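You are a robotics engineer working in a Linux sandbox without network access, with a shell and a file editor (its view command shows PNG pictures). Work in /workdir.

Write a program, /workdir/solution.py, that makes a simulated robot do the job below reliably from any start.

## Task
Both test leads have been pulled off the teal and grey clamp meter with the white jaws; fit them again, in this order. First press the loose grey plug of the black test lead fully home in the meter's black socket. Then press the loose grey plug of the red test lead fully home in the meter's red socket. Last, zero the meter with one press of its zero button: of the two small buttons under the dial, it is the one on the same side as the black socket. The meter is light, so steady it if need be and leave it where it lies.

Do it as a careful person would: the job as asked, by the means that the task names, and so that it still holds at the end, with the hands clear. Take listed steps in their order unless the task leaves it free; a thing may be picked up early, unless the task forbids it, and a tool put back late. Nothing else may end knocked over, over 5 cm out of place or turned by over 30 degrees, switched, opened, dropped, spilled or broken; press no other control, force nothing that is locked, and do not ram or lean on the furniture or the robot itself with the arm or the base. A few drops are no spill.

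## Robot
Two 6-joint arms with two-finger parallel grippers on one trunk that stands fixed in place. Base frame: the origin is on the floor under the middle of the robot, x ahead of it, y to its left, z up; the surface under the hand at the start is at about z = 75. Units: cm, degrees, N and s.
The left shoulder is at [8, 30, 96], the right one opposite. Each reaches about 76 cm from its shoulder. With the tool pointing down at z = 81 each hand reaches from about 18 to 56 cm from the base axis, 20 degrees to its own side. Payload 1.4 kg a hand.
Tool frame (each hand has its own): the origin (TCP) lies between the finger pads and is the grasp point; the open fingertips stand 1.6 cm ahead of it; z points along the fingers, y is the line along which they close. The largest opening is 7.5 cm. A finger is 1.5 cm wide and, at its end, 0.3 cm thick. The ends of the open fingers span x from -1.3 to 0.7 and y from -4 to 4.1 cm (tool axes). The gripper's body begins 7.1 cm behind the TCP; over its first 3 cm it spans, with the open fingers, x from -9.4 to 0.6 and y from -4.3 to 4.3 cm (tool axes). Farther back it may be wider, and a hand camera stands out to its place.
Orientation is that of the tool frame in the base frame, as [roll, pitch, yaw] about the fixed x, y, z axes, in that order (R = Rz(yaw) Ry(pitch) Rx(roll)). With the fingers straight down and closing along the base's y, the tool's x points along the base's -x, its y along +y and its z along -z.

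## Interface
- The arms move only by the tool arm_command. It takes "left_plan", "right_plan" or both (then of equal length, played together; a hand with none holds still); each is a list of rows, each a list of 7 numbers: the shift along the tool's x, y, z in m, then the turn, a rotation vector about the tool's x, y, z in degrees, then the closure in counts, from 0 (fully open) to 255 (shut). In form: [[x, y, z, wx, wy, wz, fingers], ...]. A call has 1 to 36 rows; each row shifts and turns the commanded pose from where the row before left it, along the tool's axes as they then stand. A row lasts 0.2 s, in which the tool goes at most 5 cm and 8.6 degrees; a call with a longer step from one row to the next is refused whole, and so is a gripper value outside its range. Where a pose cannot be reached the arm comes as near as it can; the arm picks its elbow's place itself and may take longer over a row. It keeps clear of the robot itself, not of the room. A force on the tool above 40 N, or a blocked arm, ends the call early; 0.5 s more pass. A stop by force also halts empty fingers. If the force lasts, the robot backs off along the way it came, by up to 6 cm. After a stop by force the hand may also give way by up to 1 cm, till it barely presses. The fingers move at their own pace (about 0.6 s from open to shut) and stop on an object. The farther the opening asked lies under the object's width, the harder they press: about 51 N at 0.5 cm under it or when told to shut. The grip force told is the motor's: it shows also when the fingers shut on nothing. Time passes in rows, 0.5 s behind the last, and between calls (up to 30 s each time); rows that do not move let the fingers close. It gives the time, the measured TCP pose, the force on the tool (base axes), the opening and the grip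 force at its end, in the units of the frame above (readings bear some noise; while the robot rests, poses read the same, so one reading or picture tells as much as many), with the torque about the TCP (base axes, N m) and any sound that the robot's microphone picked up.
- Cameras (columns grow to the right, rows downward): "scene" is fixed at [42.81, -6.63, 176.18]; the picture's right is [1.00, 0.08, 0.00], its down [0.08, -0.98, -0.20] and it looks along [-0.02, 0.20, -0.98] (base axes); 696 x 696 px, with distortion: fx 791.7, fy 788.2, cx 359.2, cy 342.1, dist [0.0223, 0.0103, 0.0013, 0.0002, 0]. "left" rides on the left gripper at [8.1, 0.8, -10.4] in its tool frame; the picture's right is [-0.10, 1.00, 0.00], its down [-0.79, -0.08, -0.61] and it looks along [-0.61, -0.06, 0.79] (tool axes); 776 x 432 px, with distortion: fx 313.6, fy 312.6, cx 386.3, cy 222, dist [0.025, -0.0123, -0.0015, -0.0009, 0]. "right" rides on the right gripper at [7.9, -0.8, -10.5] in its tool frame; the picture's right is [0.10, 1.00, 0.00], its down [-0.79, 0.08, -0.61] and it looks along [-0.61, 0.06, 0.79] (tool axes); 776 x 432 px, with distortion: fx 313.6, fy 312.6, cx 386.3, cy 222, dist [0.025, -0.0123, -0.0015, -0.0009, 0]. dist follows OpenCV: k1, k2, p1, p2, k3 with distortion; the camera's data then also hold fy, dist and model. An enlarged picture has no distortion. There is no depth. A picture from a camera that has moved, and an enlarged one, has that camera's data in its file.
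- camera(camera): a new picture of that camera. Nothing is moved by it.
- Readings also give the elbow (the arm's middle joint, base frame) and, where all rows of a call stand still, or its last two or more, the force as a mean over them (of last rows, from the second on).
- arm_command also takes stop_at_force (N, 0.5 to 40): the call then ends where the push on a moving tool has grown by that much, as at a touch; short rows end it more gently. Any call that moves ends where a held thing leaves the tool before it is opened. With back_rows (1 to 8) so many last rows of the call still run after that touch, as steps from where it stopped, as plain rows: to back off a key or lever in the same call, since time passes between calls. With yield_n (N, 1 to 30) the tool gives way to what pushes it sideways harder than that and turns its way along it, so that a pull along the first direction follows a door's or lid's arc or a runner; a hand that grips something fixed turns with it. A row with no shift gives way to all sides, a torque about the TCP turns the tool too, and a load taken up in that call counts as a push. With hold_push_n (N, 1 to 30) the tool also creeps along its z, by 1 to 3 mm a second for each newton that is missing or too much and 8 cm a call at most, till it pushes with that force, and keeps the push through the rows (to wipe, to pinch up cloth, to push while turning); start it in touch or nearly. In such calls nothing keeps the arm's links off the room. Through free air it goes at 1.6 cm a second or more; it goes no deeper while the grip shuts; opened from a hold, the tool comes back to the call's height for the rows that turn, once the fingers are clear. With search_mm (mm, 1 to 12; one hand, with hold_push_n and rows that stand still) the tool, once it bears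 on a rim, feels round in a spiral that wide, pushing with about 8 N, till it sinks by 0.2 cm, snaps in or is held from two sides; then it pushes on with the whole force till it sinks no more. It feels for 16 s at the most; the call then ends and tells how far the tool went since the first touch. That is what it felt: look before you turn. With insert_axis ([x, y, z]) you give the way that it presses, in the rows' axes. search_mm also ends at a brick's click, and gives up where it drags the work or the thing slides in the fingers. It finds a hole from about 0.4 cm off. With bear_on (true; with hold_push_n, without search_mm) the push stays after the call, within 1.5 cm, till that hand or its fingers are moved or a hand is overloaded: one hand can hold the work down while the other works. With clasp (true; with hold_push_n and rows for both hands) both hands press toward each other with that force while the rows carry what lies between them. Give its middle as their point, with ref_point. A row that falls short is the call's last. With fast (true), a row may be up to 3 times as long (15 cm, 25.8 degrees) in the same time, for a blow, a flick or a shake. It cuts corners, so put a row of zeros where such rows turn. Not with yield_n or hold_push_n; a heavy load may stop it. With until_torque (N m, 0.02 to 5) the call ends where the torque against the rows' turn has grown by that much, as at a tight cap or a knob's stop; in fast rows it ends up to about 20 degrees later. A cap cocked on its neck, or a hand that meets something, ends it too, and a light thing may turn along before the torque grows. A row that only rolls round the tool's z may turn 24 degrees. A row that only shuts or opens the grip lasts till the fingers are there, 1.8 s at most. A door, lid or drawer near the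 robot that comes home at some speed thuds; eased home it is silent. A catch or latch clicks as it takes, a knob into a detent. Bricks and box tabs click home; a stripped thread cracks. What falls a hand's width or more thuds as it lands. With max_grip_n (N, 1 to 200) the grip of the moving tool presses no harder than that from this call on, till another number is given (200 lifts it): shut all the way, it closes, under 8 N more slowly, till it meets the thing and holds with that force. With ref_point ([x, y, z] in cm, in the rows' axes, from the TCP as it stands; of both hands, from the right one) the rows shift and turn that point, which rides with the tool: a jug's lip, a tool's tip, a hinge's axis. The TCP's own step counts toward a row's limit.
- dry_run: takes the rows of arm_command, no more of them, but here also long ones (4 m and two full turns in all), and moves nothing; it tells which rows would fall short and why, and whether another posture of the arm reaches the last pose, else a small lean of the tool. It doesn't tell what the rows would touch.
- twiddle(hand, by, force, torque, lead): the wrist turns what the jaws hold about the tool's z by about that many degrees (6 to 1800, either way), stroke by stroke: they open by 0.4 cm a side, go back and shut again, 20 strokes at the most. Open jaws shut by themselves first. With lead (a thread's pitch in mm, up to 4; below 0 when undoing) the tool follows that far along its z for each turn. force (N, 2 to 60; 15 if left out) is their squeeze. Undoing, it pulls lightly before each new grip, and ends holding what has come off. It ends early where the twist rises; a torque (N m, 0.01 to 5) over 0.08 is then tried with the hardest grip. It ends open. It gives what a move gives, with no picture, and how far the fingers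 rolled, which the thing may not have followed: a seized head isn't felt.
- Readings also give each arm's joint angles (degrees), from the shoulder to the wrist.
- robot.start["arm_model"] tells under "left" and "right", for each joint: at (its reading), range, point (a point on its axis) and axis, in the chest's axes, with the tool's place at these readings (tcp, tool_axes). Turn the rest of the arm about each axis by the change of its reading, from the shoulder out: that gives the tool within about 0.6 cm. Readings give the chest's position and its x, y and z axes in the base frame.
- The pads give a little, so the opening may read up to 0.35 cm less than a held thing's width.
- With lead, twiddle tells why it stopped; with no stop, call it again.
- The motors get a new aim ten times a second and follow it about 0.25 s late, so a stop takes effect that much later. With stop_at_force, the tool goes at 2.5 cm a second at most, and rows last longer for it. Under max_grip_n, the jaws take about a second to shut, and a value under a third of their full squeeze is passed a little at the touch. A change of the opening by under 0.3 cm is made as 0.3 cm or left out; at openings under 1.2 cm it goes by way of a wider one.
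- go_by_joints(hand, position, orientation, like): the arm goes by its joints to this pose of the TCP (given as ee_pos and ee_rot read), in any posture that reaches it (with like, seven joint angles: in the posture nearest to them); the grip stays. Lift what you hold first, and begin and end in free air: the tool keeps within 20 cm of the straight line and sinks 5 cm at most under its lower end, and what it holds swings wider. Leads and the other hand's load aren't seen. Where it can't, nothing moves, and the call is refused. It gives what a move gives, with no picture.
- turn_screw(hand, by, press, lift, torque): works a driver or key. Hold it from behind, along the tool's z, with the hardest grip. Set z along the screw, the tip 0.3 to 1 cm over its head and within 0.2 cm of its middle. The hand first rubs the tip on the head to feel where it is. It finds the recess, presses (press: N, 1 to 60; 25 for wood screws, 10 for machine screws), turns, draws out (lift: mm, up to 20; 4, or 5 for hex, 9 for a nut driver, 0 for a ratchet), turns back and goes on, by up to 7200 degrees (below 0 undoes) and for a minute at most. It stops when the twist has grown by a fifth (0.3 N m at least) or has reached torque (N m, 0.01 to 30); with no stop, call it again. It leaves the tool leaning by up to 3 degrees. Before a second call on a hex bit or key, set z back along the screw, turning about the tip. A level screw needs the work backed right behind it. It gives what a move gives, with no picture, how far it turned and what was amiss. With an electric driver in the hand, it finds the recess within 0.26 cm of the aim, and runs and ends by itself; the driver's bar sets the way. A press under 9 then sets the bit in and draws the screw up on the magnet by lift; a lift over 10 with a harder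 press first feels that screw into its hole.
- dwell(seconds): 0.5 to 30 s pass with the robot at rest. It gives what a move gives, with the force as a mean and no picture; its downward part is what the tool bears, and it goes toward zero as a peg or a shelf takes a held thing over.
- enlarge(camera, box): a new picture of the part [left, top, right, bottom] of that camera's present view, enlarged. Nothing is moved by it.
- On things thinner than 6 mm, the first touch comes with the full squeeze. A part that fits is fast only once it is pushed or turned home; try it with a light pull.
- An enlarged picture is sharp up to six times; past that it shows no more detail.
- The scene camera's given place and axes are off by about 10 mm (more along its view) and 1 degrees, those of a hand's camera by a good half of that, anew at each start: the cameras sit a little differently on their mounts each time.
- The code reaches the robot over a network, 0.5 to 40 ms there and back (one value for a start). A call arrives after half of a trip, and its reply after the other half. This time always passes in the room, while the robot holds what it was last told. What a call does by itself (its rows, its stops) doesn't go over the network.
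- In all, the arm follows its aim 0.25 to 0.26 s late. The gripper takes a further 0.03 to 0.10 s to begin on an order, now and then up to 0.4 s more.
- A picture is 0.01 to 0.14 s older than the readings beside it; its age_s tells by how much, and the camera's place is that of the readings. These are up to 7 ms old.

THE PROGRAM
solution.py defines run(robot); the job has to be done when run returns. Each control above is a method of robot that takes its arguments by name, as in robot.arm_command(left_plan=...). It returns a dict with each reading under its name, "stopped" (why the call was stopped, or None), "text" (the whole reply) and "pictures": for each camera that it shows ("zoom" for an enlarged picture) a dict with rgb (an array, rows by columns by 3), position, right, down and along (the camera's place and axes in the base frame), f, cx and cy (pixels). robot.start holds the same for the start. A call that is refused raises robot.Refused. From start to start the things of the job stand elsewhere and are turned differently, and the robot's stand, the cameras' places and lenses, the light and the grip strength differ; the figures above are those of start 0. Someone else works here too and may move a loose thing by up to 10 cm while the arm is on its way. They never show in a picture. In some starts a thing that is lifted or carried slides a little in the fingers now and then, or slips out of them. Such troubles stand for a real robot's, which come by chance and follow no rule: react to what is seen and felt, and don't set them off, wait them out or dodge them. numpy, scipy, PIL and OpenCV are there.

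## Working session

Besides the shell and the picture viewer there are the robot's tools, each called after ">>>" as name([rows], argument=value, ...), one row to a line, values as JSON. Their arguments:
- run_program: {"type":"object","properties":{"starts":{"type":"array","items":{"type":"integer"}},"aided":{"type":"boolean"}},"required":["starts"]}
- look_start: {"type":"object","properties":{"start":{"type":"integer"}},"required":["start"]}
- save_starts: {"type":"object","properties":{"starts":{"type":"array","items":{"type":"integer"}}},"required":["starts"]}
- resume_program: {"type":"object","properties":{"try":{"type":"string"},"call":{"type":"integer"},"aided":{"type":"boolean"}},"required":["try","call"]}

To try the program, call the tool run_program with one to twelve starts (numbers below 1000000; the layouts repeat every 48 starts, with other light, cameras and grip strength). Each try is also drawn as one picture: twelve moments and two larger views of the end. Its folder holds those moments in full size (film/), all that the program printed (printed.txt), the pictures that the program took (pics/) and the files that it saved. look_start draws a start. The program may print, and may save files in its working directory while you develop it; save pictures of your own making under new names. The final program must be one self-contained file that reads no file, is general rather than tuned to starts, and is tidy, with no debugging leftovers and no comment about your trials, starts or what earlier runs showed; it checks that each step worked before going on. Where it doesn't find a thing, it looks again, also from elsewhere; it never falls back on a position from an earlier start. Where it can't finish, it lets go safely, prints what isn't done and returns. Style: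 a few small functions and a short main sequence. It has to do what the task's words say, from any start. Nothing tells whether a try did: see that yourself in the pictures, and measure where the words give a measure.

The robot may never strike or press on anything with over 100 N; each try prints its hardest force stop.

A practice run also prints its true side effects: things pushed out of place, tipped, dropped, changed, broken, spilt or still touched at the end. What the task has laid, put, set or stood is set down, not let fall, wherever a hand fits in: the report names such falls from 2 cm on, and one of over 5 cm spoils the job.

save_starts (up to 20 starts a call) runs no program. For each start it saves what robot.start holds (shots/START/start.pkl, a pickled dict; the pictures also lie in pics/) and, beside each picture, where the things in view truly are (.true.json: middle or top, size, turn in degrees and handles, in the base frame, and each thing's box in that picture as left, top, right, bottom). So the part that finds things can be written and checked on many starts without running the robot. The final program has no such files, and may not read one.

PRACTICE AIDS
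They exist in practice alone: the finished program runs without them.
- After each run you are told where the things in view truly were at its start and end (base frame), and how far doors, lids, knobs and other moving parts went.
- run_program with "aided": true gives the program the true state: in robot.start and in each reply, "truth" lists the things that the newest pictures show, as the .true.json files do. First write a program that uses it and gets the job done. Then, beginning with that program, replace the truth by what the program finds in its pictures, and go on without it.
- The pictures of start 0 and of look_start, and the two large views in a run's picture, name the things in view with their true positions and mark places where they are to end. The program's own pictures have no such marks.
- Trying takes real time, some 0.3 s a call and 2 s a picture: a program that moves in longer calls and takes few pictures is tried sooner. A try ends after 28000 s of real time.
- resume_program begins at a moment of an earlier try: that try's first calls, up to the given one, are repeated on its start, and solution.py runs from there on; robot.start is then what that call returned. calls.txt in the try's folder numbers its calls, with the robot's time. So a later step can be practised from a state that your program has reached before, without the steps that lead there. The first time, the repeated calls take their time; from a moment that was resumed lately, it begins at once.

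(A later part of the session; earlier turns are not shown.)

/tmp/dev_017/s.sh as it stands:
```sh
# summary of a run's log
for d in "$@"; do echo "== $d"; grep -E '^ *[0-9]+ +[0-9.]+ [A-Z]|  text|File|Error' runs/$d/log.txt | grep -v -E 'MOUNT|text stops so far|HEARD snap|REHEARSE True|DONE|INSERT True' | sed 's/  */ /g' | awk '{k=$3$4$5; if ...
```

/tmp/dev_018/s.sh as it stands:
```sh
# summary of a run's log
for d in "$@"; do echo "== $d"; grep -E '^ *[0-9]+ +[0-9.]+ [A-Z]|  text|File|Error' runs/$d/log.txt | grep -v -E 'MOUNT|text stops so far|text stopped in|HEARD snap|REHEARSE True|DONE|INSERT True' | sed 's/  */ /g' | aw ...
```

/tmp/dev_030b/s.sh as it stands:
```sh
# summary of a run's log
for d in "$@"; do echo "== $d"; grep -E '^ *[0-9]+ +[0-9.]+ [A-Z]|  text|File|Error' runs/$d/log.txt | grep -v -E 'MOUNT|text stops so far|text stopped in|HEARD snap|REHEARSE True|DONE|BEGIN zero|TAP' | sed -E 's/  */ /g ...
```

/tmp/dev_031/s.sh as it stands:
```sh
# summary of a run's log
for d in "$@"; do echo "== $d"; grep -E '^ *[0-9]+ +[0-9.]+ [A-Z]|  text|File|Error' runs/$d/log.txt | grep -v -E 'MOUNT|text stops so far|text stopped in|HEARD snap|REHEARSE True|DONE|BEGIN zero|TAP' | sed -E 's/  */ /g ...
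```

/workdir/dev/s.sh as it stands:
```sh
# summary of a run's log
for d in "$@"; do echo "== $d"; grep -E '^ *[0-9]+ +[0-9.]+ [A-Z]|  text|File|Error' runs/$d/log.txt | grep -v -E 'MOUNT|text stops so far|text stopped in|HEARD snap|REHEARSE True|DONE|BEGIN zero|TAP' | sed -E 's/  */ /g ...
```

>>> resume_program(try="031_start93", call=72)

```text
start 93: the program ran to its end; ended at 362 s after 162 calls; force stops 0; side effects: none; picture: runs/032_start93/film.png
truly, at the start (base frame, cm): black meter plug middle [35.3, -8.4, 76.4], turned -15.0 degrees; clamp meter middle [55.5, 2.3, 76.6], turned 3.0 degrees; red meter plug middle [48.4, -19.2, 75.7], turned -58.0 degrees; meter zero button middle [54.7, -4.2, 78.4], slid to -0.0 (shut 0.0, open 0.1); red test probe middle [43.1, -28.0, 75.6], turned -87.0 degrees; black test probe middle [46.0, -26.7, 75.6], turned -85.0 degrees; circuit board middle [48.6, -36.6, 78.6], turned 177.0 degrees; board holder middle [48.6, -36.6, 77.9], turned 177.0 degrees; blue hook-up wire middle [51.3, -28.4, 78.1]; red hook-up wire middle [51.8, -28.6, 78.3]; black hook-up wire middle [52.0, -28.6, 78.0]; orange hook-up wire middle [52.5, -28.8, 77.7]; teal hook-up wire middle [52.8, -28.9, 77.4]; probe station middle [47.8, -40.5, 76.4], turned 176.0 degrees; black meter lead middle [39.7, -23.9, 71.9]; needle post seven middle [43.1, -45.4, 78.7], turned to 0.0 degrees (shut 0.0, open 25.0)
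truly, at the end (base frame, cm): black meter plug middle [49.2, -6.2, 80.0], turned 174.0 degrees; clamp meter middle [54.2, 3.4, 76.7], turned -16.0 degrees; red meter plug middle [52.3, -8.2, 79.4], turned -73.0 degrees; meter zero button middle [51.3, -2.4, 78.4], slid to -0.0 (shut 0.0, open 0.1); probe needle seven middle [41.8, -49.1, 78.9], slid to 0.0 (shut 0.0, open 1.2); needle post seven middle [43.1, -45.4, 78.7], turned to 0.0 degrees (shut 0.0, open 25.0); probe needle six middle [43.3, -49.5, 79.0], slid to 0.0 (shut 0.0, open 1.2); needle post six middle [44.5, -45.5, 78.7], turned to 0.0 degrees (shut 0.0, open 25.0); probe needle five middle [44.2, -49.4, 78.9], slid to 0.0 (shut 0.0, open 1.2); needle post five middle [45.9, -45.5, 78.7], turned to 0.0 degrees (shut 0.0, open 25.0); probe needle four middle [47.2, -45.4, 78.9], slid to 0.0 (shut 0.0, open 1.2); needle post four middle [47.4, -45.7, 78.7], turned to 0.0 degrees (shut 0.0, open 25.0); probe needle three middle [47.0, -50.6, 79.0], slid to 0.0 (shut 0.0, open 0.4); test lead clip middle [48.6, -51.4, 79.7], turned 176.0 degrees; needle post three middle [48.9, -45.8, 78.7], turned to 0.0 degrees (shut 0.0, open 25.0); probe needle two middle [48.8, -50.6, 79.0], slid to 0.0 (shut 0.0, open 0.4)
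truly, parts that move: meter zero button slides from 0 (shut) to 1 (open) mm: -0 at the start, -0 to 0.8 on the way, -0 at the end; needle post seven turns from 0 (shut) to 25 (open) degrees: 0 at the start, 0 to 0 on the way, 0 at the end; ribbon cable turns from 0 (shut) to 80 (open) degrees: -0.1 at the start, -0.1 to -0.1 on the way, -0.1 at the end; probe needle seven slides from 0 (shut) to 12 (open) mm: 0 at the start, 0 to 0 on the way, 0 at the end; probe needle six slides from 0 (shut) to 12 (open) mm: 0 at the start, 0 to 0 on the way, 0 at the end; needle post six turns from 0 (shut) to 25 (open) degrees: 0 at the start, 0 to 0 on the way, 0 at the end; probe needle five slides from 0 (shut) to 12 (open) mm: 0 at the start, 0 to 0 on the way, 0 at the end; needle post five turns from 0 (shut) to 25 (open) degrees: 0 at the start, 0 to 0 on the way, 0 at the end
```

```bash
cd /workdir; W=250 N=30 sh dev/s.sh 032_start93; grep -E 'fit scene' runs/032_start93/log.txt | head -8 | cut -c1-140
```

```text
== 032_start93

13 SURVEY [51.7 -6.27 78.1 ] h81 
24 PLUG black [30.62 -1.78 75.14] h-20 ease -148 
28 PRINT AGAIN: the plug is not where it was.
32 SURVEY [51.71 -6.27 78.1 ] h81 
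43 PLUG black [30.62 -1.78 75.14] h-20 ease -143 
45 GRASP right seat [32.47 -2.96 72.69] h-18 cost 11.0 flip 1 h160 t-1 r3 right 10 | 57 TAKEN 0.98 | 64 CARRY yaw 126 sl0 h23 t18 r-0 | 80 PRESS 17 | 85 INSERT True
89 SURVEY [50.05 -5.55 78.1 ] h74 
98 PLUG red [ 46.76 -16.72 75.03] h-87 ease -64 
100 GRASP right seat [ 48.24 -18.77 75.88] h-85 cost 7.5 flip 1 h95 t20 r-0 right 0 | 106 TAKEN 0.98 | 113 CARRY yaw -174 sl0 h80 t22 r0 | 129 PRESS 17 | 134 INSERT True
138 SURVEY [50.03 -5.5 78.1 ] h74  | 152 HEARD click
157 SURVEY [50.04 -5.5 78.1 ] h74  | 157 END
 13 141.5  fit scene meter [51.58 -6.16 78.51] z[0.02 0.02 1.  ] h81 0.96 413 moved [-0.07  0.15  0.41] 2
 20 141.5  fit scene black [ 41.55 -28.65  73.07] z[-0.04  0.79  0.61] h-176 0.42 74 moved [ 0.92 -1.08 -1.93] 13
 21 141.5  fit scene black [32.35 -5.25 72.89] z[0.25 0.46 0.85] h146 0.21 37 moved [-0.49 -1.36 -2.11] 23
 22 141.5  fit scene black [30.71 -2.06 73.76] z[-0.39 -0.06  0.92] h-20 0.74 129 moved [ 1.43  1.09 -1.24] 36
 32 182.5  fit scene meter [51.6  -6.17 78.47] z[0.02 0.02 1.  ] h81 0.97 469 moved [-0.1   0.09  0.37] 0
 39 182.5  fit scene black [ 41.53 -28.62  73.18] z[-0.04  0.8   0.6 ] h-176 0.41 73 moved [ 0.91 -1.05 -1.82] 14
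 40 182.5  fit scene black [31.26 -4.34 83.53] z[0.37 0.9  0.24] h148 0.26 48 moved [-1.58 -0.46  8.53] 68
 41 182.5  fit scene black [30.72 -2.06 73.76] z[-0.39 -0.06  0.92] h-20 0.74 129 moved [ 1.43  1.09 -1.24] 36
```

>>> run_program(starts=[106,130,138,132,124,141,101,137,140,143,113,99])

```text
start 106: the program ran to its end; ended at 420 s after 257 calls; force stops 0; side effects: none; picture: runs/033_start106/film.png
truly, at the start (base frame, cm): black meter plug middle [43.4, 20.8, 76.3], turned 123.0 degrees; clamp meter middle [54.5, 1.4, 76.5], turned 90.0 degrees; red meter plug middle [38.3, 4.4, 75.6], turned 109.0 degrees; meter zero button middle [60.9, 0.3, 78.1], slid to -0.0 (shut 0.0, open 0.1); needle post six middle [39.5, -35.5, 78.7], turned to 0.0 degrees (shut 0.0, open 25.0); probe needle four middle [42.2, -35.4, 78.9], slid to 0.0 (shut 0.0, open 1.2); needle point three middle [44.6, -33.0, 78.8], turned to 0.2 degrees (shut 0.0, open -6.0); needle post seven middle [38.1, -35.4, 78.7], turned to 0.0 degrees (shut 0.0, open 25.0); needle post five middle [40.9, -35.5, 78.7], turned to 0.0 degrees (shut 0.0, open 25.0); circuit board middle [43.6, -26.6, 78.6], turned 177.0 degrees; needle post four middle [42.4, -35.7, 78.7], turned to 0.0 degrees (shut 0.0, open 25.0); probe station middle [42.8, -30.5, 76.4], turned 176.0 degrees; needle point two middle [45.9, -33.2, 78.8], turned to 0.2 degrees (shut 0.0, open -6.0); board holder middle [43.6, -26.6, 77.9], turned 177.0 degrees; needle post three middle [43.9, -35.8, 78.7], turned to 0.0 degrees (shut 0.0, open 25.0); needle point one middle [46.9, -33.2, 78.8], turned to 0.2 degrees (shut 0.0, open -6.0)
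truly, at the end (base frame, cm): black meter plug middle [65.7, 0.0, 79.7], turned -39.0 degrees; clamp meter middle [54.4, 1.5, 76.5], turned 89.0 degrees; red meter plug middle [62.8, 3.5, 79.0], turned 178.0 degrees; meter zero button middle [60.9, 0.3, 78.1], slid to -0.0 (shut 0.0, open 0.1); meter hold button middle [60.9, 2.5, 78.1], slid to -0.0 (shut 0.0, open 0.1); meter dial middle [57.9, 1.4, 78.5], turned to 35.0 degrees (shut 0.0, open 105.0); clamp jaw trigger middle [51.4, -1.7, 76.5], turned to -0.0 degrees (shut 0.0, open 18.0); usb stick middle [63.9, 10.9, 75.4], turned -110.0 degrees; small usb plug middle [62.1, -12.7, 76.0], turned -73.0 degrees; cartridge fuse middle [59.5, 15.0, 75.3], turned -11.0 degrees; debug adapter middle [51.6, -11.3, 76.4], turned -180.0 degrees; rechargeable battery middle [70.0, 14.5, 76.0], turned 90.0 degrees; ribbon cable middle [51.4, -13.7, 76.4], turned to -0.1 degrees (shut 0.0, open 80.0); debug programmer middle [63.5, -17.2, 76.3], turned -73.0 degrees; ribbon cable middle [51.4, -15.4, 76.6], turned to -0.0 degrees (shut 0.0, open 80.0); probe needle seven middle [36.8, -39.1, 78.9], slid to 0.0 (shut 0.0, open 1.2)
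truly, parts that move: meter zero button slides from 0 (shut) to 1 (open) mm: -0 at the start, -0 to -0 on the way, -0 at the end; needle post six turns from 0 (shut) to 25 (open) degrees: 0 at the start, 0 to 0 on the way, 0 at the end; probe needle four slides from 0 (shut) to 12 (open) mm: 0 at the start, 0 to 0 on the way, 0 at the end; needle point three turns from 0 (shut) to -6 (open) degrees: 0.2 at the start, 0.2 to 0.2 on the way, 0.2 at the end; needle post seven turns from 0 (shut) to 25 (open) degrees: 0 at the start, 0 to 0 on the way, 0 at the end; needle post five turns from 0 (shut) to 25 (open) degrees: 0 at the start, 0 to 0 on the way, 0 at the end; needle post four turns from 0 (shut) to 25 (open) degrees: 0 at the start, 0 to 0 on the way, 0 at the end; needle point two turns from 0 (shut) to -6 (open) degrees: 0.2 at the start, 0.2 to 0.2 on the way, 0.2 at the end

start 130: the program ran to its end; ended at 225 s after 144 calls; force stops 0; side effects: none; picture: runs/033_start130/film.png
truly, at the start (base frame, cm): black meter plug middle [49.5, 6.5, 76.3], turned -157.0 degrees; clamp meter middle [71.9, -1.4, 76.8], turned -95.0 degrees; red meter plug middle [48.4, -6.5, 75.6], turned 171.0 degrees; meter zero button middle [65.5, 0.4, 78.3], slid to -0.0 (shut 0.0, open 0.1); needle post seven middle [43.1, -35.4, 78.7], turned to 0.0 degrees (shut 0.0, open 25.0); needle post six middle [44.5, -35.5, 78.7], turned to 0.0 degrees (shut 0.0, open 25.0); needle post five middle [45.9, -35.5, 78.7], turned to 0.0 degrees (shut 0.0, open 25.0); probe needle seven middle [41.8, -39.1, 78.9], slid to 0.0 (shut 0.0, open 1.2); probe needle four middle [47.2, -35.4, 78.9], slid to 0.0 (shut 0.0, open 1.2); needle post four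 middle [47.4, -35.7, 78.7], turned to 0.0 degrees (shut 0.0, open 25.0); probe needle six middle [43.3, -39.5, 79.0], slid to 0.0 (shut 0.0, open 1.2); probe needle five middle [44.2, -39.4, 78.9], slid to 0.0 (shut 0.0, open 1.2); probe station middle [47.8, -30.5, 76.4], turned 176.0 degrees; needle point three middle [49.6, -33.0, 78.8], turned to 0.2 degrees (shut 0.0, open -6.0); circuit board middle [48.6, -26.6, 78.6], turned 177.0 degrees; needle post three middle [48.9, -35.8, 78.7], turned to 0.0 degrees (shut 0.0, open 25.0)
truly, at the end (base frame, cm): black meter plug middle [60.9, 1.4, 79.8], turned 133.0 degrees; clamp meter middle [71.9, -1.4, 76.8], turned -96.0 degrees; red meter plug middle [60.1, -1.0, 79.3], turned -164.0 degrees; meter zero button middle [65.6, 0.5, 78.3], slid to -0.0 (shut 0.0, open 0.1); probe needle seven middle [41.8, -39.1, 78.9], slid to 0.0 (shut 0.0, open 1.2); probe needle six middle [43.3, -39.5, 79.0], slid to 0.0 (shut 0.0, open 1.2); red test lead middle [40.2, -52.5, 75.9]; probe needle five middle [44.2, -39.4, 78.9], slid to 0.0 (shut 0.0, open 1.2); needle post seven middle [43.1, -35.4, 78.7], turned to 0.0 degrees (shut 0.0, open 25.0); needle post six middle [44.5, -35.5, 78.7], turned to 0.0 degrees (shut 0.0, open 25.0); probe needle three middle [47.0, -40.6, 79.0], slid to 0.0 (shut 0.0, open 0.4); needle post five middle [45.9, -35.5, 78.7], turned to 0.0 degrees (shut 0.0, open 25.0); test lead clip middle [48.6, -41.4, 79.7], turned 176.0 degrees; crocodile clip lever middle [46.7, -44.0, 75.7], turned to -0.0 degrees (shut 0.0, open 20.0); probe needle two middle [48.8, -40.6, 79.0], slid to 0.0 (shut 0.0, open 0.4); probe needle four middle [47.2, -35.4, 78.9], slid to 0.0 (shut 0.0, open 1.2)
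truly, parts that move: meter zero button slides from 0 (shut) to 1 (open) mm: -0 at the start, -0 to 0.7 on the way, -0 at the end; needle post seven turns from 0 (shut) to 25 (open) degrees: 0 at the start, 0 to 0 on the way, 0 at the end; needle post six turns from 0 (shut) to 25 (open) degrees: 0 at the start, 0 to 0 on the way, 0 at the end; needle post five turns from 0 (shut) to 25 (open) degrees: 0 at the start, 0 to 0 on the way, 0 at the end; probe needle seven slides from 0 (shut) to 12 (open) mm: 0 at the start, 0 to 0 on the way, 0 at the end; probe needle four slides from 0 (shut) to 12 (open) mm: 0 at the start, 0 to 0 on the way, 0 at the end; needle post four turns from 0 (shut) to 25 (open) degrees: 0 at the start, 0 to 0 on the way, 0 at the end; probe needle six slides from 0 (shut) to 12 (open) mm: 0 at the start, 0 to 0 on the way, 0 at the end

start 138: the program ran to its end; ended at 268 s after 165 calls; force stops 0; side effects: none; picture: runs/033_start138/film.png
truly, at the start (base frame, cm): black meter plug middle [35.1, 8.2, 76.4], turned 116.0 degrees; clamp meter middle [53.6, 5.0, 76.5], turned 1.0 degrees; red meter plug middle [31.8, -8.8, 75.5], turned 123.0 degrees; meter zero button middle [52.7, -1.4, 78.1], slid to -0.0 (shut 0.0, open 0.1); needle post six middle [39.5, -35.5, 78.7], turned to 0.0 degrees (shut 0.0, open 25.0); probe needle four middle [42.2, -35.4, 78.9], slid to 0.0 (shut 0.0, open 1.2); needle post seven middle [38.1, -35.4, 78.7], turned to 0.0 degrees (shut 0.0, open 25.0); needle post five middle [40.9, -35.5, 78.7], turned to 0.0 degrees (shut 0.0, open 25.0); needle point three middle [44.6, -33.0, 78.8], turned to 0.2 degrees (shut 0.0, open -6.0); needle post four middle [42.4, -35.7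, 78.7], turned to 0.0 degrees (shut 0.0, open 25.0); circuit board middle [43.6, -26.6, 78.6], turned 177.0 degrees; needle point two middle [45.9, -33.2, 78.8], turned to 0.2 degrees (shut 0.0, open -6.0); probe station middle [42.8, -30.5, 76.4], turned 176.0 degrees; needle post three middle [43.9, -35.8, 78.7], turned to 0.0 degrees (shut 0.0, open 25.0); board holder middle [43.6, -26.6, 77.9], turned 177.0 degrees; needle point one middle [46.9, -33.2, 78.8], turned to 0.2 degrees (shut 0.0, open -6.0)
truly, at the end (base frame, cm): black meter plug middle [51.7, -5.6, 79.7], turned -173.0 degrees; clamp meter middle [53.6, 5.1, 76.5], turned 1.0 degrees; red meter plug middle [54.9, -6.7, 79.0], turned -68.0 degrees; meter zero button middle [52.7, -1.4, 78.1], slid to -0.0 (shut 0.0, open 0.1); probe needle seven middle [36.8, -39.1, 78.9], slid to 0.0 (shut 0.0, open 1.2); probe needle six middle [38.3, -39.5, 79.0], slid to 0.0 (shut 0.0, open 1.2); probe needle five middle [39.2, -39.4, 78.9], slid to 0.0 (shut 0.0, open 1.2); red test lead middle [35.2, -52.5, 75.9]; needle post seven middle [38.1, -35.4, 78.7], turned to 0.0 degrees (shut 0.0, open 25.0); probe needle three middle [42.0, -40.6, 79.0], slid to 0.0 (shut 0.0, open 0.4); needle post six middle [39.5, -35.5, 78.7], turned to 0.0 degrees (shut 0.0, open 25.0); test lead clip middle [43.6, -41.4, 79.7], turned 176.0 degrees; needle post five middle [40.9, -35.5, 78.7], turned to 0.0 degrees (shut 0.0, open 25.0); probe needle two middle [43.8, -40.6, 79.0], slid to 0.0 (shut 0.0, open 0.4); crocodile clip lever middle [41.7, -44.0, 75.7], turned to -0.0 degrees (shut 0.0, open 20.0); probe needle four middle [42.2, -35.4, 78.9], slid to 0.0 (shut 0.0, open 1.2)
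truly, parts that move: meter zero button slides from 0 (shut) to 1 (open) mm: -0 at the start, -0 to 0.5 on the way, -0 at the end; needle post six turns from 0 (shut) to 25 (open) degrees: 0 at the start, 0 to 0 on the way, 0 at the end; probe needle four slides from 0 (shut) to 12 (open) mm: 0 at the start, 0 to 0 on the way, 0 at the end; needle post seven turns from 0 (shut) to 25 (open) degrees: 0 at the start, 0 to 0 on the way, 0 at the end; needle post five turns from 0 (shut) to 25 (open) degrees: 0 at the start, 0 to 0 on the way, 0 at the end; needle point three turns from 0 (shut) to -6 (open) degrees: 0.2 at the start, 0.2 to 0.2 on the way, 0.2 at the end; needle post four turns from 0 (shut) to 25 (open) degrees: 0 at the start, 0 to 0 on the way, 0 at the end; needle point two turns from 0 (shut) to -6 (open) degrees: 0.2 at the start, 0.2 to 0.2 on the way, 0.2 at the end

start 132: the program ran to its end; ended at 407 s after 251 calls; force stops 0; side effects: none; picture: runs/033_start132/film.png
truly, at the start (base frame, cm): black meter plug middle [43.5, -5.8, 76.1], turned -28.0 degrees; clamp meter middle [51.5, 5.3, 76.5], turned 1.0 degrees; red meter plug middle [31.4, -7.8, 75.6], turned 173.0 degrees; meter zero button middle [50.4, -1.2, 78.1], slid to -0.0 (shut 0.0, open 0.1); red hook-up wire middle [46.8, -28.6, 78.3]; blue hook-up wire middle [46.3, -28.4, 78.1]; circuit board middle [43.6, -36.6, 78.6], turned 177.0 degrees; black hook-up wire middle [47.0, -28.6, 78.0]; board holder middle [43.6, -36.6, 77.9], turned 177.0 degrees; orange hook-up wire middle [47.5, -28.8, 77.7]; red test probe middle [38.1, -28.0, 75.6], turned -87.0 degrees; black test probe middle [41.0, -26.7, 75.6], turned -85.0 degrees; teal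 hook-up wire middle [47.8, -28.9, 77.4]; probe station middle [42.8, -40.5, 76.4], turned 176.0 degrees; needle point three middle [44.6, -43.0, 78.8], turned to 0.2 degrees (shut 0.0, open -6.0); ribbon cable middle [52.2, -27.6, 77.0], turned to 0.1 degrees (shut 0.0, open 80.0)
truly, at the end (base frame, cm): black meter plug middle [50.0, -6.1, 79.7], turned -125.0 degrees; clamp meter middle [51.4, 5.2, 76.5], turned 0.0 degrees; red meter plug middle [52.1, -3.0, 79.0], turned 129.0 degrees; meter zero button middle [50.2, -1.3, 78.1], slid to -0.0 (shut 0.0, open 0.1); probe needle seven middle [36.8, -49.1, 78.9], slid to 0.0 (shut 0.0, open 1.2); needle post seven middle [38.1, -45.4, 78.7], turned to 0.0 degrees (shut 0.0, open 25.0); probe needle six middle [38.3, -49.5, 79.0], slid to 0.0 (shut 0.0, open 1.2); probe needle five middle [39.2, -49.4, 78.9], slid to 0.0 (shut 0.0, open 1.2); needle post six middle [39.5, -45.5, 78.7], turned to 0.0 degrees (shut 0.0, open 25.0); needle post five middle [40.9, -45.5, 78.7], turned to 0.0 degrees (shut 0.0, open 25.0); probe needle four middle [42.2, -45.4, 78.9], slid to 0.0 (shut 0.0, open 1.2); probe needle three middle [42.0, -50.6, 79.0], slid to 0.0 (shut 0.0, open 0.4); needle post four middle [42.4, -45.7, 78.7], turned to 0.0 degrees (shut 0.0, open 25.0); test lead clip middle [43.6, -51.4, 79.7], turned 176.0 degrees; needle post three middle [43.9, -45.8, 78.7], turned to 0.0 degrees (shut 0.0, open 25.0); probe needle two middle [43.8, -50.6, 79.0], slid to 0.0 (shut 0.0, open 0.4)
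truly, parts that move: meter zero button slides from 0 (shut) to 1 (open) mm: -0 at the start, -0 to 1 on the way, -0 at the end; needle point three turns from 0 (shut) to -6 (open) degrees: 0.2 at the start, 0.2 to 0.2 on the way, 0.2 at the end; ribbon cable turns from 0 (shut) to 80 (open) degrees: 0.1 at the start, -0.1 to 0.1 on the way, -0.1 at the end; ribbon cable turns from 0 (shut) to 80 (open) degrees: -0.1 at the start, -0.1 to -0.1 on the way, -0.1 at the end; ribbon cable turns from 0 (shut) to 80 (open) degrees: -0 at the start, -0 to -0 on the way, -0 at the end; probe needle seven slides from 0 (shut) to 12 (open) mm: 0 at the start, 0 to 0 on the way, 0 at the end; needle post seven turns from 0 (shut) to 25 (open) degrees: 0 at the start, 0 to 0 on the way, 0 at the end; probe needle six slides from 0 (shut) to 12 (open) mm: 0 at the start, 0 to 0 on the way, 0 at the end

start 124: the program ran to its end; ended at 302 s after 186 calls; force stops 0; side effects: none; picture: runs/033_start124/film.png
truly, at the start (base frame, cm): black meter plug middle [25.5, -10.1, 75.7], turned 155.0 degrees; clamp meter middle [32.5, -0.5, 76.9], turned 92.0 degrees; red meter plug middle [34.7, -17.2, 75.6], turned 83.0 degrees; meter zero button middle [39.0, -1.3, 78.5], slid to -0.0 (shut 0.0, open 0.1); red hook-up wire middle [41.8, -28.6, 78.3]; blue hook-up wire middle [41.3, -28.4, 78.1]; black hook-up wire middle [42.0, -28.6, 78.0]; orange hook-up wire middle [42.5, -28.8, 77.7]; teal hook-up wire middle [42.8, -28.9, 77.4]; circuit board middle [38.6, -36.6, 78.6], turned 177.0 degrees; board holder middle [38.6, -36.6, 77.9], turned 177.0 degrees; ribbon cable middle [47.2, -27.6, 77.0], turned to 0.1 degrees (shut 0.0, open 80.0);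 black test probe middle [36.0, -26.7, 75.6], turned -85.0 degrees; ribbon cable middle [46.4, -25.4, 76.6], turned to -0.0 degrees (shut 0.0, open 80.0); red test probe middle [33.1, -28.0, 75.6], turned -87.0 degrees; ribbon cable middle [49.7, -29.2, 77.2], turned to -0.1 degrees (shut 0.0, open 80.0)
truly, at the end (base frame, cm): black meter plug middle [43.7, -2.6, 80.0], turned -37.0 degrees; clamp meter middle [32.4, -1.4, 76.9], turned 91.0 degrees; red meter plug middle [44.1, -0.2, 79.4], turned 23.0 degrees; meter zero button middle [38.9, -2.4, 78.5], slid to -0.0 (shut 0.0, open 0.1); probe needle seven middle [31.8, -49.1, 78.9], slid to 0.0 (shut 0.0, open 1.2); needle post seven middle [33.1, -45.4, 78.7], turned to 0.0 degrees (shut 0.0, open 25.0); probe needle six middle [33.3, -49.5, 79.0], slid to 0.0 (shut 0.0, open 1.2); needle post six middle [34.5, -45.5, 78.7], turned to 0.0 degrees (shut 0.0, open 25.0); probe needle five middle [34.2, -49.4, 78.9], slid to 0.0 (shut 0.0, open 1.2); needle post five middle [35.9, -45.5, 78.7], turned to 0.0 degrees (shut 0.0, open 25.0); probe needle four middle [37.2, -45.4, 78.9], slid to 0.0 (shut 0.0, open 1.2); needle post four middle [37.4, -45.7, 78.7], turned to 0.0 degrees (shut 0.0, open 25.0); probe needle three middle [37.0, -50.6, 79.0], slid to 0.0 (shut 0.0, open 0.4); test lead clip middle [38.6, -51.4, 79.7], turned 176.0 degrees; needle post three middle [38.9, -45.8, 78.7], turned to 0.0 degrees (shut 0.0, open 25.0); probe needle two middle [38.8, -50.6, 79.0], slid to 0.0 (shut 0.0, open 0.4)
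truly, parts that move: meter zero button slides from 0 (shut) to 1 (open) mm: -0 at the start, -0 to 0.7 on the way, -0 at the end; ribbon cable turns from 0 (shut) to 80 (open) degrees: 0.1 at the start, 0.1 to 0.1 on the way, 0.1 at the end; ribbon cable turns from 0 (shut) to 80 (open) degrees: -0 at the start, -0 to -0 on the way, -0 at the end; ribbon cable turns from 0 (shut) to 80 (open) degrees: -0.1 at the start, -0.1 to -0.1 on the way, -0.1 at the end; ribbon cable turns from 0 (shut) to 80 (open) degrees: -0.1 at the start, -0.1 to -0.1 on the way, -0.1 at the end; probe needle seven slides from 0 (shut) to 12 (open) mm: 0 at the start, 0 to 0 on the way, 0 at the end; needle post seven turns from 0 (shut) to 25 (open) degrees: 0 at the start, 0 to 0 on the way, 0 at the end; probe needle six slides from 0 (shut) to 12 (open) mm: 0 at the start, 0 to 0 on the way, 0 at the end

start 141: the program ran to its end; ended at 421 s after 256 calls; force stops 0; side effects: none; picture: runs/033_start141/film.png
truly, at the start (base frame, cm): black meter plug middle [35.3, -8.4, 76.4], turned -15.0 degrees; clamp meter middle [55.5, 2.3, 76.6], turned 3.0 degrees; red meter plug middle [48.4, -19.2, 75.7], turned -58.0 degrees; meter zero button middle [54.7, -4.2, 78.4], slid to -0.0 (shut 0.0, open 0.1); red test probe middle [43.1, -28.0, 75.6], turned -87.0 degrees; black test probe middle [46.0, -26.7, 75.6], turned -85.0 degrees; circuit board middle [48.6, -36.6, 78.6], turned 177.0 degrees; board holder middle [48.6, -36.6, 77.9], turned 177.0 degrees; blue hook-up wire middle [51.3, -28.4, 78.1]; red hook-up wire middle [51.8, -28.6, 78.3]; black hook-up wire middle [52.0, -28.6, 78.0]; orange hook-up wire middle [52.5, -28.8, 77.7]; teal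 hook-up wire middle [52.8, -28.9, 77.4]; probe station middle [47.8, -40.5, 76.4], turned 176.0 degrees; black meter lead middle [39.7, -23.9, 71.9]; needle post seven middle [43.1, -45.4, 78.7], turned to 0.0 degrees (shut 0.0, open 25.0)
truly, at the end (base frame, cm): clamp meter middle [55.5, 2.3, 76.6], turned 3.0 degrees; red meter plug middle [44.1, -12.4, 75.6], turned -53.0 degrees; meter zero button middle [54.8, -4.1, 78.4], slid to -0.0 (shut 0.0, open 0.1); meter hold button middle [57.0, -4.0, 78.4], slid to -0.0 (shut 0.0, open 0.1); meter dial middle [55.7, -1.1, 78.6], turned to 35.0 degrees (shut 0.0, open 105.0); black meter lead middle [41.4, -23.6, 72.2]; debug adapter middle [56.6, -21.3, 76.4], turned -180.0 degrees; black test probe middle [46.0, -26.7, 75.6], turned -85.0 degrees; clamp jaw trigger middle [52.1, 5.2, 76.6], turned to -0.0 degrees (shut 0.0, open 18.0); red test probe middle [43.1, -28.0, 75.6], turned -87.0 degrees; ribbon cable middle [56.4, -23.7, 76.4], turned to -0.1 degrees (shut 0.0, open 80.0); ribbon cable middle [56.4, -25.4, 76.6], turned to 0.1 degrees (shut 0.0, open 80.0); blue hook-up wire middle [51.4, -28.5, 77.7]; red hook-up wire middle [51.6, -28.6, 78.2]; black hook-up wire middle [51.9, -28.7, 78.0]; orange hook-up wire middle [52.4, -28.8, 77.7]
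truly, parts that move: meter zero button slides from 0 (shut) to 1 (open) mm: -0 at the start, -0 to -0 on the way, -0 at the end; needle post seven turns from 0 (shut) to 25 (open) degrees: 0 at the start, 0 to 0 on the way, 0 at the end; ribbon cable turns from 0 (shut) to 80 (open) degrees: -0.1 at the start, -0.1 to -0.1 on the way, -0.1 at the end; probe needle seven slides from 0 (shut) to 12 (open) mm: 0 at the start, 0 to 0 on the way, 0 at the end; probe needle six slides from 0 (shut) to 12 (open) mm: 0 at the start, 0 to 0 on the way, 0 at the end; needle post six turns from 0 (shut) to 25 (open) degrees: 0 at the start, 0 to 0 on the way, 0 at the end; probe needle five slides from 0 (shut) to 12 (open) mm: 0 at the start, 0 to 0 on the way, 0 at the end; needle post five turns from 0 (shut) to 25 (open) degrees: 0 at the start, 0 to 0 on the way, 0 at the end

start 101: the program ran to its end; ended at 249 s after 170 calls; force stops 0; side effects: none; picture: runs/033_start101/film.png
truly, at the start (base frame, cm): black meter plug middle [51.2, 16.4, 76.4], turned 159.0 degrees; clamp meter middle [70.1, 0.7, 76.8], turned -65.0 degrees; red meter plug middle [32.7, -2.7, 75.7], turned -162.0 degrees; meter zero button middle [63.8, -0.9, 78.5], slid to -0.0 (shut 0.0, open 0.1); needle post six middle [39.5, -35.5, 78.7], turned to 0.0 degrees (shut 0.0, open 25.0); probe needle four middle [42.2, -35.4, 78.9], slid to 0.0 (shut 0.0, open 1.2); needle post seven middle [38.1, -35.4, 78.7], turned to 0.0 degrees (shut 0.0, open 25.0); needle post five middle [40.9, -35.5, 78.7], turned to 0.0 degrees (shut 0.0, open 25.0); needle point three middle [44.6, -33.0, 78.8], turned to 0.2 degrees (shut 0.0, open -6.0); needle post four middle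 [42.4, -35.7, 78.7], turned to 0.0 degrees (shut 0.0, open 25.0); circuit board middle [43.6, -26.6, 78.6], turned 177.0 degrees; needle point two middle [45.9, -33.2, 78.8], turned to 0.2 degrees (shut 0.0, open -6.0); probe station middle [42.8, -30.5, 76.4], turned 176.0 degrees; needle post three middle [43.9, -35.8, 78.7], turned to 0.0 degrees (shut 0.0, open 25.0); board holder middle [43.6, -26.6, 77.9], turned 177.0 degrees; needle point one middle [46.9, -33.2, 78.8], turned to 0.2 degrees (shut 0.0, open -6.0)
truly, at the end (base frame, cm): black meter plug middle [59.6, -1.2, 80.0], turned 127.0 degrees; clamp meter middle [70.3, 1.0, 76.8], turned -66.0 degrees; red meter plug middle [60.2, -5.0, 79.5], turned -117.0 degrees; meter zero button middle [64.0, -0.5, 78.4], slid to -0.0 (shut 0.0, open 0.1); probe needle seven middle [36.8, -39.1, 78.9], slid to 0.0 (shut 0.0, open 1.2); probe needle six middle [38.3, -39.5, 79.0], slid to 0.0 (shut 0.0, open 1.2); probe needle five middle [39.2, -39.4, 78.9], slid to 0.0 (shut 0.0, open 1.2); needle post seven middle [38.1, -35.4, 78.7], turned to 0.0 degrees (shut 0.0, open 25.0); red test lead middle [35.2, -52.5, 75.9]; needle post six middle [39.5, -35.5, 78.7], turned to 0.0 degrees (shut 0.0, open 25.0); probe needle three middle [42.0, -40.6, 79.0], slid to 0.0 (shut 0.0, open 0.4); test lead clip middle [43.6, -41.4, 79.7], turned 176.0 degrees; needle post five middle [40.9, -35.5, 78.7], turned to 0.0 degrees (shut 0.0, open 25.0); probe needle two middle [43.8, -40.6, 79.0], slid to 0.0 (shut 0.0, open 0.4); probe needle four middle [42.2, -35.4, 78.9], slid to 0.0 (shut 0.0, open 1.2); crocodile clip lever middle [41.7, -44.0, 75.7], turned to -0.0 degrees (shut 0.0, open 20.0)
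truly, parts that move: meter zero button slides from 0 (shut) to 1 (open) mm: -0 at the start, -0 to 0.8 on the way, -0 at the end; needle post six turns from 0 (shut) to 25 (open) degrees: 0 at the start, 0 to 0 on the way, 0 at the end; probe needle four slides from 0 (shut) to 12 (open) mm: 0 at the start, 0 to 0 on the way, 0 at the end; needle post seven turns from 0 (shut) to 25 (open) degrees: 0 at the start, 0 to 0 on the way, 0 at the end; needle post five turns from 0 (shut) to 25 (open) degrees: 0 at the start, 0 to 0 on the way, 0 at the end; needle point three turns from 0 (shut) to -6 (open) degrees: 0.2 at the start, 0.2 to 0.2 on the way, 0.2 at the end; needle post four turns from 0 (shut) to 25 (open) degrees: 0 at the start, 0 to 0 on the way, 0 at the end; needle point two turns from 0 (shut) to -6 (open) degrees: 0.2 at the start, 0.2 to 0.2 on the way, 0.2 at the end

start 137: the program ran to its end; ended at 422 s after 301 calls; force stops 0; side effects: meter black plug is still touched; picture: runs/033_start137/film.png
truly, at the start (base frame, cm): black meter plug middle [49.8, 5.1, 76.4], turned -157.0 degrees; clamp meter middle [47.4, -4.4, 76.5], turned 88.0 degrees; red meter plug middle [35.2, -13.0, 75.7], turned 152.0 degrees; meter zero button middle [53.8, -5.7, 78.1], slid to -0.0 (shut 0.0, open 0.1); circuit board middle [43.6, -31.6, 78.6], turned 177.0 degrees; board holder middle [43.6, -31.6, 77.9], turned 177.0 degrees; probe station middle [42.8, -35.5, 76.4], turned 176.0 degrees; needle point three middle [44.6, -38.0, 78.8], turned to 0.2 degrees (shut 0.0, open -6.0); red hook-up wire middle [46.8, -23.6, 78.3]; blue hook-up wire middle [46.3, -23.4, 78.1]; needle point two middle [45.9, -38.2, 78.8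], turned to 0.2 degrees (shut 0.0, open -6.0); black hook-up wire middle [47.0, -23.6, 78.0]; probe needle four middle [42.2, -40.4, 78.9], slid to 0.0 (shut 0.0, open 1.2); needle post six middle [39.5, -40.5, 78.7], turned to 0.0 degrees (shut 0.0, open 25.0); needle post seven middle [38.1, -40.4, 78.7], turned to 0.0 degrees (shut 0.0, open 25.0); needle post five middle [40.9, -40.5, 78.7], turned to 0.0 degrees (shut 0.0, open 25.0)
truly, at the end (base frame, cm): black meter plug middle [58.2, -6.0, 80.1], turned -82.0 degrees; clamp meter middle [47.2, -3.1, 76.5], turned 87.0 degrees; red meter plug middle [34.4, -7.6, 75.6], turned -170.0 degrees; meter zero button middle [53.6, -4.6, 78.1], slid to -0.0 (shut 0.0, open 0.1); meter hold button middle [53.8, -2.4, 78.1], slid to -0.0 (shut 0.0, open 0.1); meter dial middle [50.7, -3.3, 78.5], turned to 35.0 degrees (shut 0.0, open 105.0); usb stick middle [63.9, 5.9, 75.4], turned -110.0 degrees; clamp jaw trigger middle [44.1, -6.1, 76.5], turned to -0.0 degrees (shut 0.0, open 18.0); debug adapter middle [51.6, -16.3, 76.4], turned -180.0 degrees; cartridge fuse middle [59.5, 10.0, 75.3], turned -11.0 degrees; small usb plug middle [62.1, -17.7, 76.0], turned -73.0 degrees; ribbon cable middle [51.4, -18.7, 76.4], turned to -0.1 degrees (shut 0.0, open 80.0); ribbon cable middle [51.4, -20.4, 76.6], turned to -0.0 degrees (shut 0.0, open 80.0); probe needle seven middle [36.8, -44.1, 78.9], slid to 0.0 (shut 0.0, open 1.2); rechargeable battery middle [70.0, 9.5, 76.0], turned 90.0 degrees; cartridge fuse middle [59.5, 15.0, 75.3], turned -11.0 degrees
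truly, parts that move: meter zero button slides from 0 (shut) to 1 (open) mm: -0 at the start, -0 to -0 on the way, -0 at the end; needle point three turns from 0 (shut) to -6 (open) degrees: 0.2 at the start, 0.2 to 0.2 on the way, 0.2 at the end; needle point two turns from 0 (shut) to -6 (open) degrees: 0.2 at the start, 0.2 to 0.2 on the way, 0.2 at the end; probe needle four slides from 0 (shut) to 12 (open) mm: 0 at the start, 0 to 0 on the way, 0 at the end; needle post six turns from 0 (shut) to 25 (open) degrees: 0 at the start, 0 to 0 on the way, 0 at the end; needle post seven turns from 0 (shut) to 25 (open) degrees: 0 at the start, 0 to 0 on the way, 0 at the end; needle post five turns from 0 (shut) to 25 (open) degrees: 0 at the start, 0 to 0 on the way, 0 at the end; clamp jaw trigger turns from 0 (shut) to 18 (open) degrees: -0 at the start, -0 to -0 on the way, -0 at the end

start 140: the program ran to its end; ended at 289 s after 264 calls; force stops 0; side effects: none; picture: runs/033_start140/film.png
truly, at the start (base frame, cm): black meter plug middle [41.5, 6.8, 76.4], turned -70.0 degrees; clamp meter middle [56.9, 2.4, 76.7], turned -2.0 degrees; red meter plug middle [45.7, -8.1, 75.7], turned -114.0 degrees; meter zero button middle [55.6, -3.9, 78.5], slid to -0.0 (shut 0.0, open 0.1); red test probe middle [43.1, -28.0, 75.6], turned -87.0 degrees; black test probe middle [46.0, -26.7, 75.6], turned -85.0 degrees; circuit board middle [48.6, -36.6, 78.6], turned 177.0 degrees; board holder middle [48.6, -36.6, 77.9], turned 177.0 degrees; blue hook-up wire middle [51.3, -28.4, 78.1]; red hook-up wire middle [51.8, -28.6, 78.3]; black hook-up wire middle [52.0, -28.6, 78.0]; orange hook-up wire middle [52.5, -28.8, 77.7];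 teal hook-up wire middle [52.8, -28.9, 77.4]; probe station middle [47.8, -40.5, 76.4], turned 176.0 degrees; needle post seven middle [43.1, -45.4, 78.7], turned to 0.0 degrees (shut 0.0, open 25.0); needle post six middle [44.5, -45.5, 78.7], turned to 0.0 degrees (shut 0.0, open 25.0)
truly, at the end (base frame, cm): black meter plug middle [50.9, -5.1, 80.0], turned 137.0 degrees; clamp meter middle [57.0, 3.1, 76.7], turned -24.0 degrees; red meter plug middle [46.6, -2.8, 80.4], turned -138.0 degrees; meter zero button middle [53.5, -2.3, 78.4], slid to -0.0 (shut 0.0, open 0.1); probe needle seven middle [41.8, -49.1, 78.9], slid to 0.0 (shut 0.0, open 1.2); needle post seven middle [43.1, -45.4, 78.7], turned to 0.0 degrees (shut 0.0, open 25.0); probe needle six middle [43.3, -49.5, 79.0], slid to 0.0 (shut 0.0, open 1.2); needle post six middle [44.5, -45.5, 78.7], turned to 0.0 degrees (shut 0.0, open 25.0); probe needle five middle [44.2, -49.4, 78.9], slid to 0.0 (shut 0.0, open 1.2); needle post five middle [45.9, -45.5, 78.7], turned to 0.0 degrees (shut 0.0, open 25.0); probe needle four middle [47.2, -45.4, 78.9], slid to 0.0 (shut 0.0, open 1.2); probe needle three middle [47.0, -50.6, 79.0], slid to 0.0 (shut 0.0, open 0.4); test lead clip middle [48.6, -51.4, 79.7], turned 176.0 degrees; probe needle two middle [48.8, -50.6, 79.0], slid to 0.0 (shut 0.0, open 0.4); probe station middle [47.8, -40.5, 76.4], turned 176.0 degrees; needle point three middle [49.6, -43.0, 78.8], turned to 0.2 degrees (shut 0.0, open -6.0)
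truly, parts that move: meter zero button slides from 0 (shut) to 1 (open) mm: -0 at the start, -0 to -0 on the way, -0 at the end; needle post seven turns from 0 (shut) to 25 (open) degrees: 0 at the start, 0 to 0 on the way, 0 at the end; needle post six turns from 0 (shut) to 25 (open) degrees: 0 at the start, 0 to 0 on the way, 0 at the end; ribbon cable turns from 0 (shut) to 80 (open) degrees: -0.1 at the start, -0.1 to -0.1 on the way, -0.1 at the end; probe needle seven slides from 0 (shut) to 12 (open) mm: 0 at the start, 0 to 0 on the way, 0 at the end; probe needle six slides from 0 (shut) to 12 (open) mm: 0 at the start, 0 to 0 on the way, 0 at the end; probe needle five slides from 0 (shut) to 12 (open) mm: 0 at the start, 0 to 0 on the way, 0 at the end; needle post five turns from 0 (shut) to 25 (open) degrees: 0 at the start, 0 to 0 on the way, 0 at the end

start 143: the program ran to its end; ended at 242 s after 175 calls; force stops 0; side effects: none; picture: runs/033_start143/film.png
truly, at the start (base frame, cm): black meter plug middle [38.7, -4.9, 76.4], turned -138.0 degrees; clamp meter middle [68.4, -6.9, 76.8], turned -87.0 degrees; red meter plug middle [31.6, -1.3, 75.6], turned -152.0 degrees; meter zero button middle [61.8, -6.0, 78.3], slid to -0.0 (shut 0.0, open 0.1); circuit board middle [43.6, -31.6, 78.6], turned 177.0 degrees; board holder middle [43.6, -31.6, 77.9], turned 177.0 degrees; probe station middle [42.8, -35.5, 76.4], turned 176.0 degrees; needle point three middle [44.6, -38.0, 78.8], turned to 0.2 degrees (shut 0.0, open -6.0); red hook-up wire middle [46.8, -23.6, 78.3]; blue hook-up wire middle [46.3, -23.4, 78.1]; needle point two middle [45.9, -38.2, 78.8], turned to 0.2 degrees (shut 0.0, open -6.0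); black hook-up wire middle [47.0, -23.6, 78.0]; probe needle four middle [42.2, -40.4, 78.9], slid to 0.0 (shut 0.0, open 1.2); needle post seven middle [38.1, -40.4, 78.7], turned to 0.0 degrees (shut 0.0, open 25.0); needle post six middle [39.5, -40.5, 78.7], turned to 0.0 degrees (shut 0.0, open 25.0); needle post five middle [40.9, -40.5, 78.7], turned to 0.0 degrees (shut 0.0, open 25.0)
truly, at the end (base frame, cm): black meter plug middle [57.0, -5.9, 79.8], turned 157.0 degrees; clamp meter middle [68.4, -6.8, 76.8], turned -88.0 degrees; red meter plug middle [56.8, -8.9, 79.5], turned -131.0 degrees; meter zero button middle [61.9, -5.9, 78.3], slid to -0.0 (shut 0.0, open 0.1); probe needle seven middle [36.8, -44.1, 78.9], slid to 0.0 (shut 0.0, open 1.2); probe needle six middle [38.3, -44.5, 79.0], slid to 0.0 (shut 0.0, open 1.2); needle post seven middle [38.1, -40.4, 78.7], turned to 0.0 degrees (shut 0.0, open 25.0); probe needle five middle [39.2, -44.4, 78.9], slid to 0.0 (shut 0.0, open 1.2); needle post six middle [39.5, -40.5, 78.7], turned to 0.0 degrees (shut 0.0, open 25.0); needle post five middle [40.9, -40.5, 78.7], turned to 0.0 degrees (shut 0.0, open 25.0); probe needle three middle [42.0, -45.6, 79.0], slid to 0.0 (shut 0.0, open 0.4); probe needle four middle [42.2, -40.4, 78.9], slid to 0.0 (shut 0.0, open 1.2); test lead clip middle [43.6, -46.4, 79.7], turned 176.0 degrees; needle post four middle [42.4, -40.7, 78.7], turned to 0.0 degrees (shut 0.0, open 25.0); probe needle two middle [43.8, -45.6, 79.0], slid to 0.0 (shut 0.0, open 0.4); red test lead middle [35.2, -57.5, 75.9]
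truly, parts that move: meter zero button slides from 0 (shut) to 1 (open) mm: -0 at the start, -0 to 0.9 on the way, -0 at the end; needle point three turns from 0 (shut) to -6 (open) degrees: 0.2 at the start, 0.2 to 0.2 on the way, 0.2 at the end; needle point two turns from 0 (shut) to -6 (open) degrees: 0.2 at the start, 0.2 to 0.2 on the way, 0.2 at the end; probe needle four slides from 0 (shut) to 12 (open) mm: 0 at the start, 0 to 0 on the way, 0 at the end; needle post seven turns from 0 (shut) to 25 (open) degrees: 0 at the start, 0 to 0 on the way, 0 at the end; needle post six turns from 0 (shut) to 25 (open) degrees: 0 at the start, 0 to 0 on the way, 0 at the end; needle post five turns from 0 (shut) to 25 (open) degrees: 0 at the start, 0 to 0 on the way, 0 at the end; ribbon cable turns from 0 (shut) to 80 (open) degrees: -0 at the start, -0 to -0 on the way, -0 at the end

start 113: the program ran to its end; ended at 423 s after 271 calls; force stops 0; side effects: none; picture: runs/033_start113/film.png
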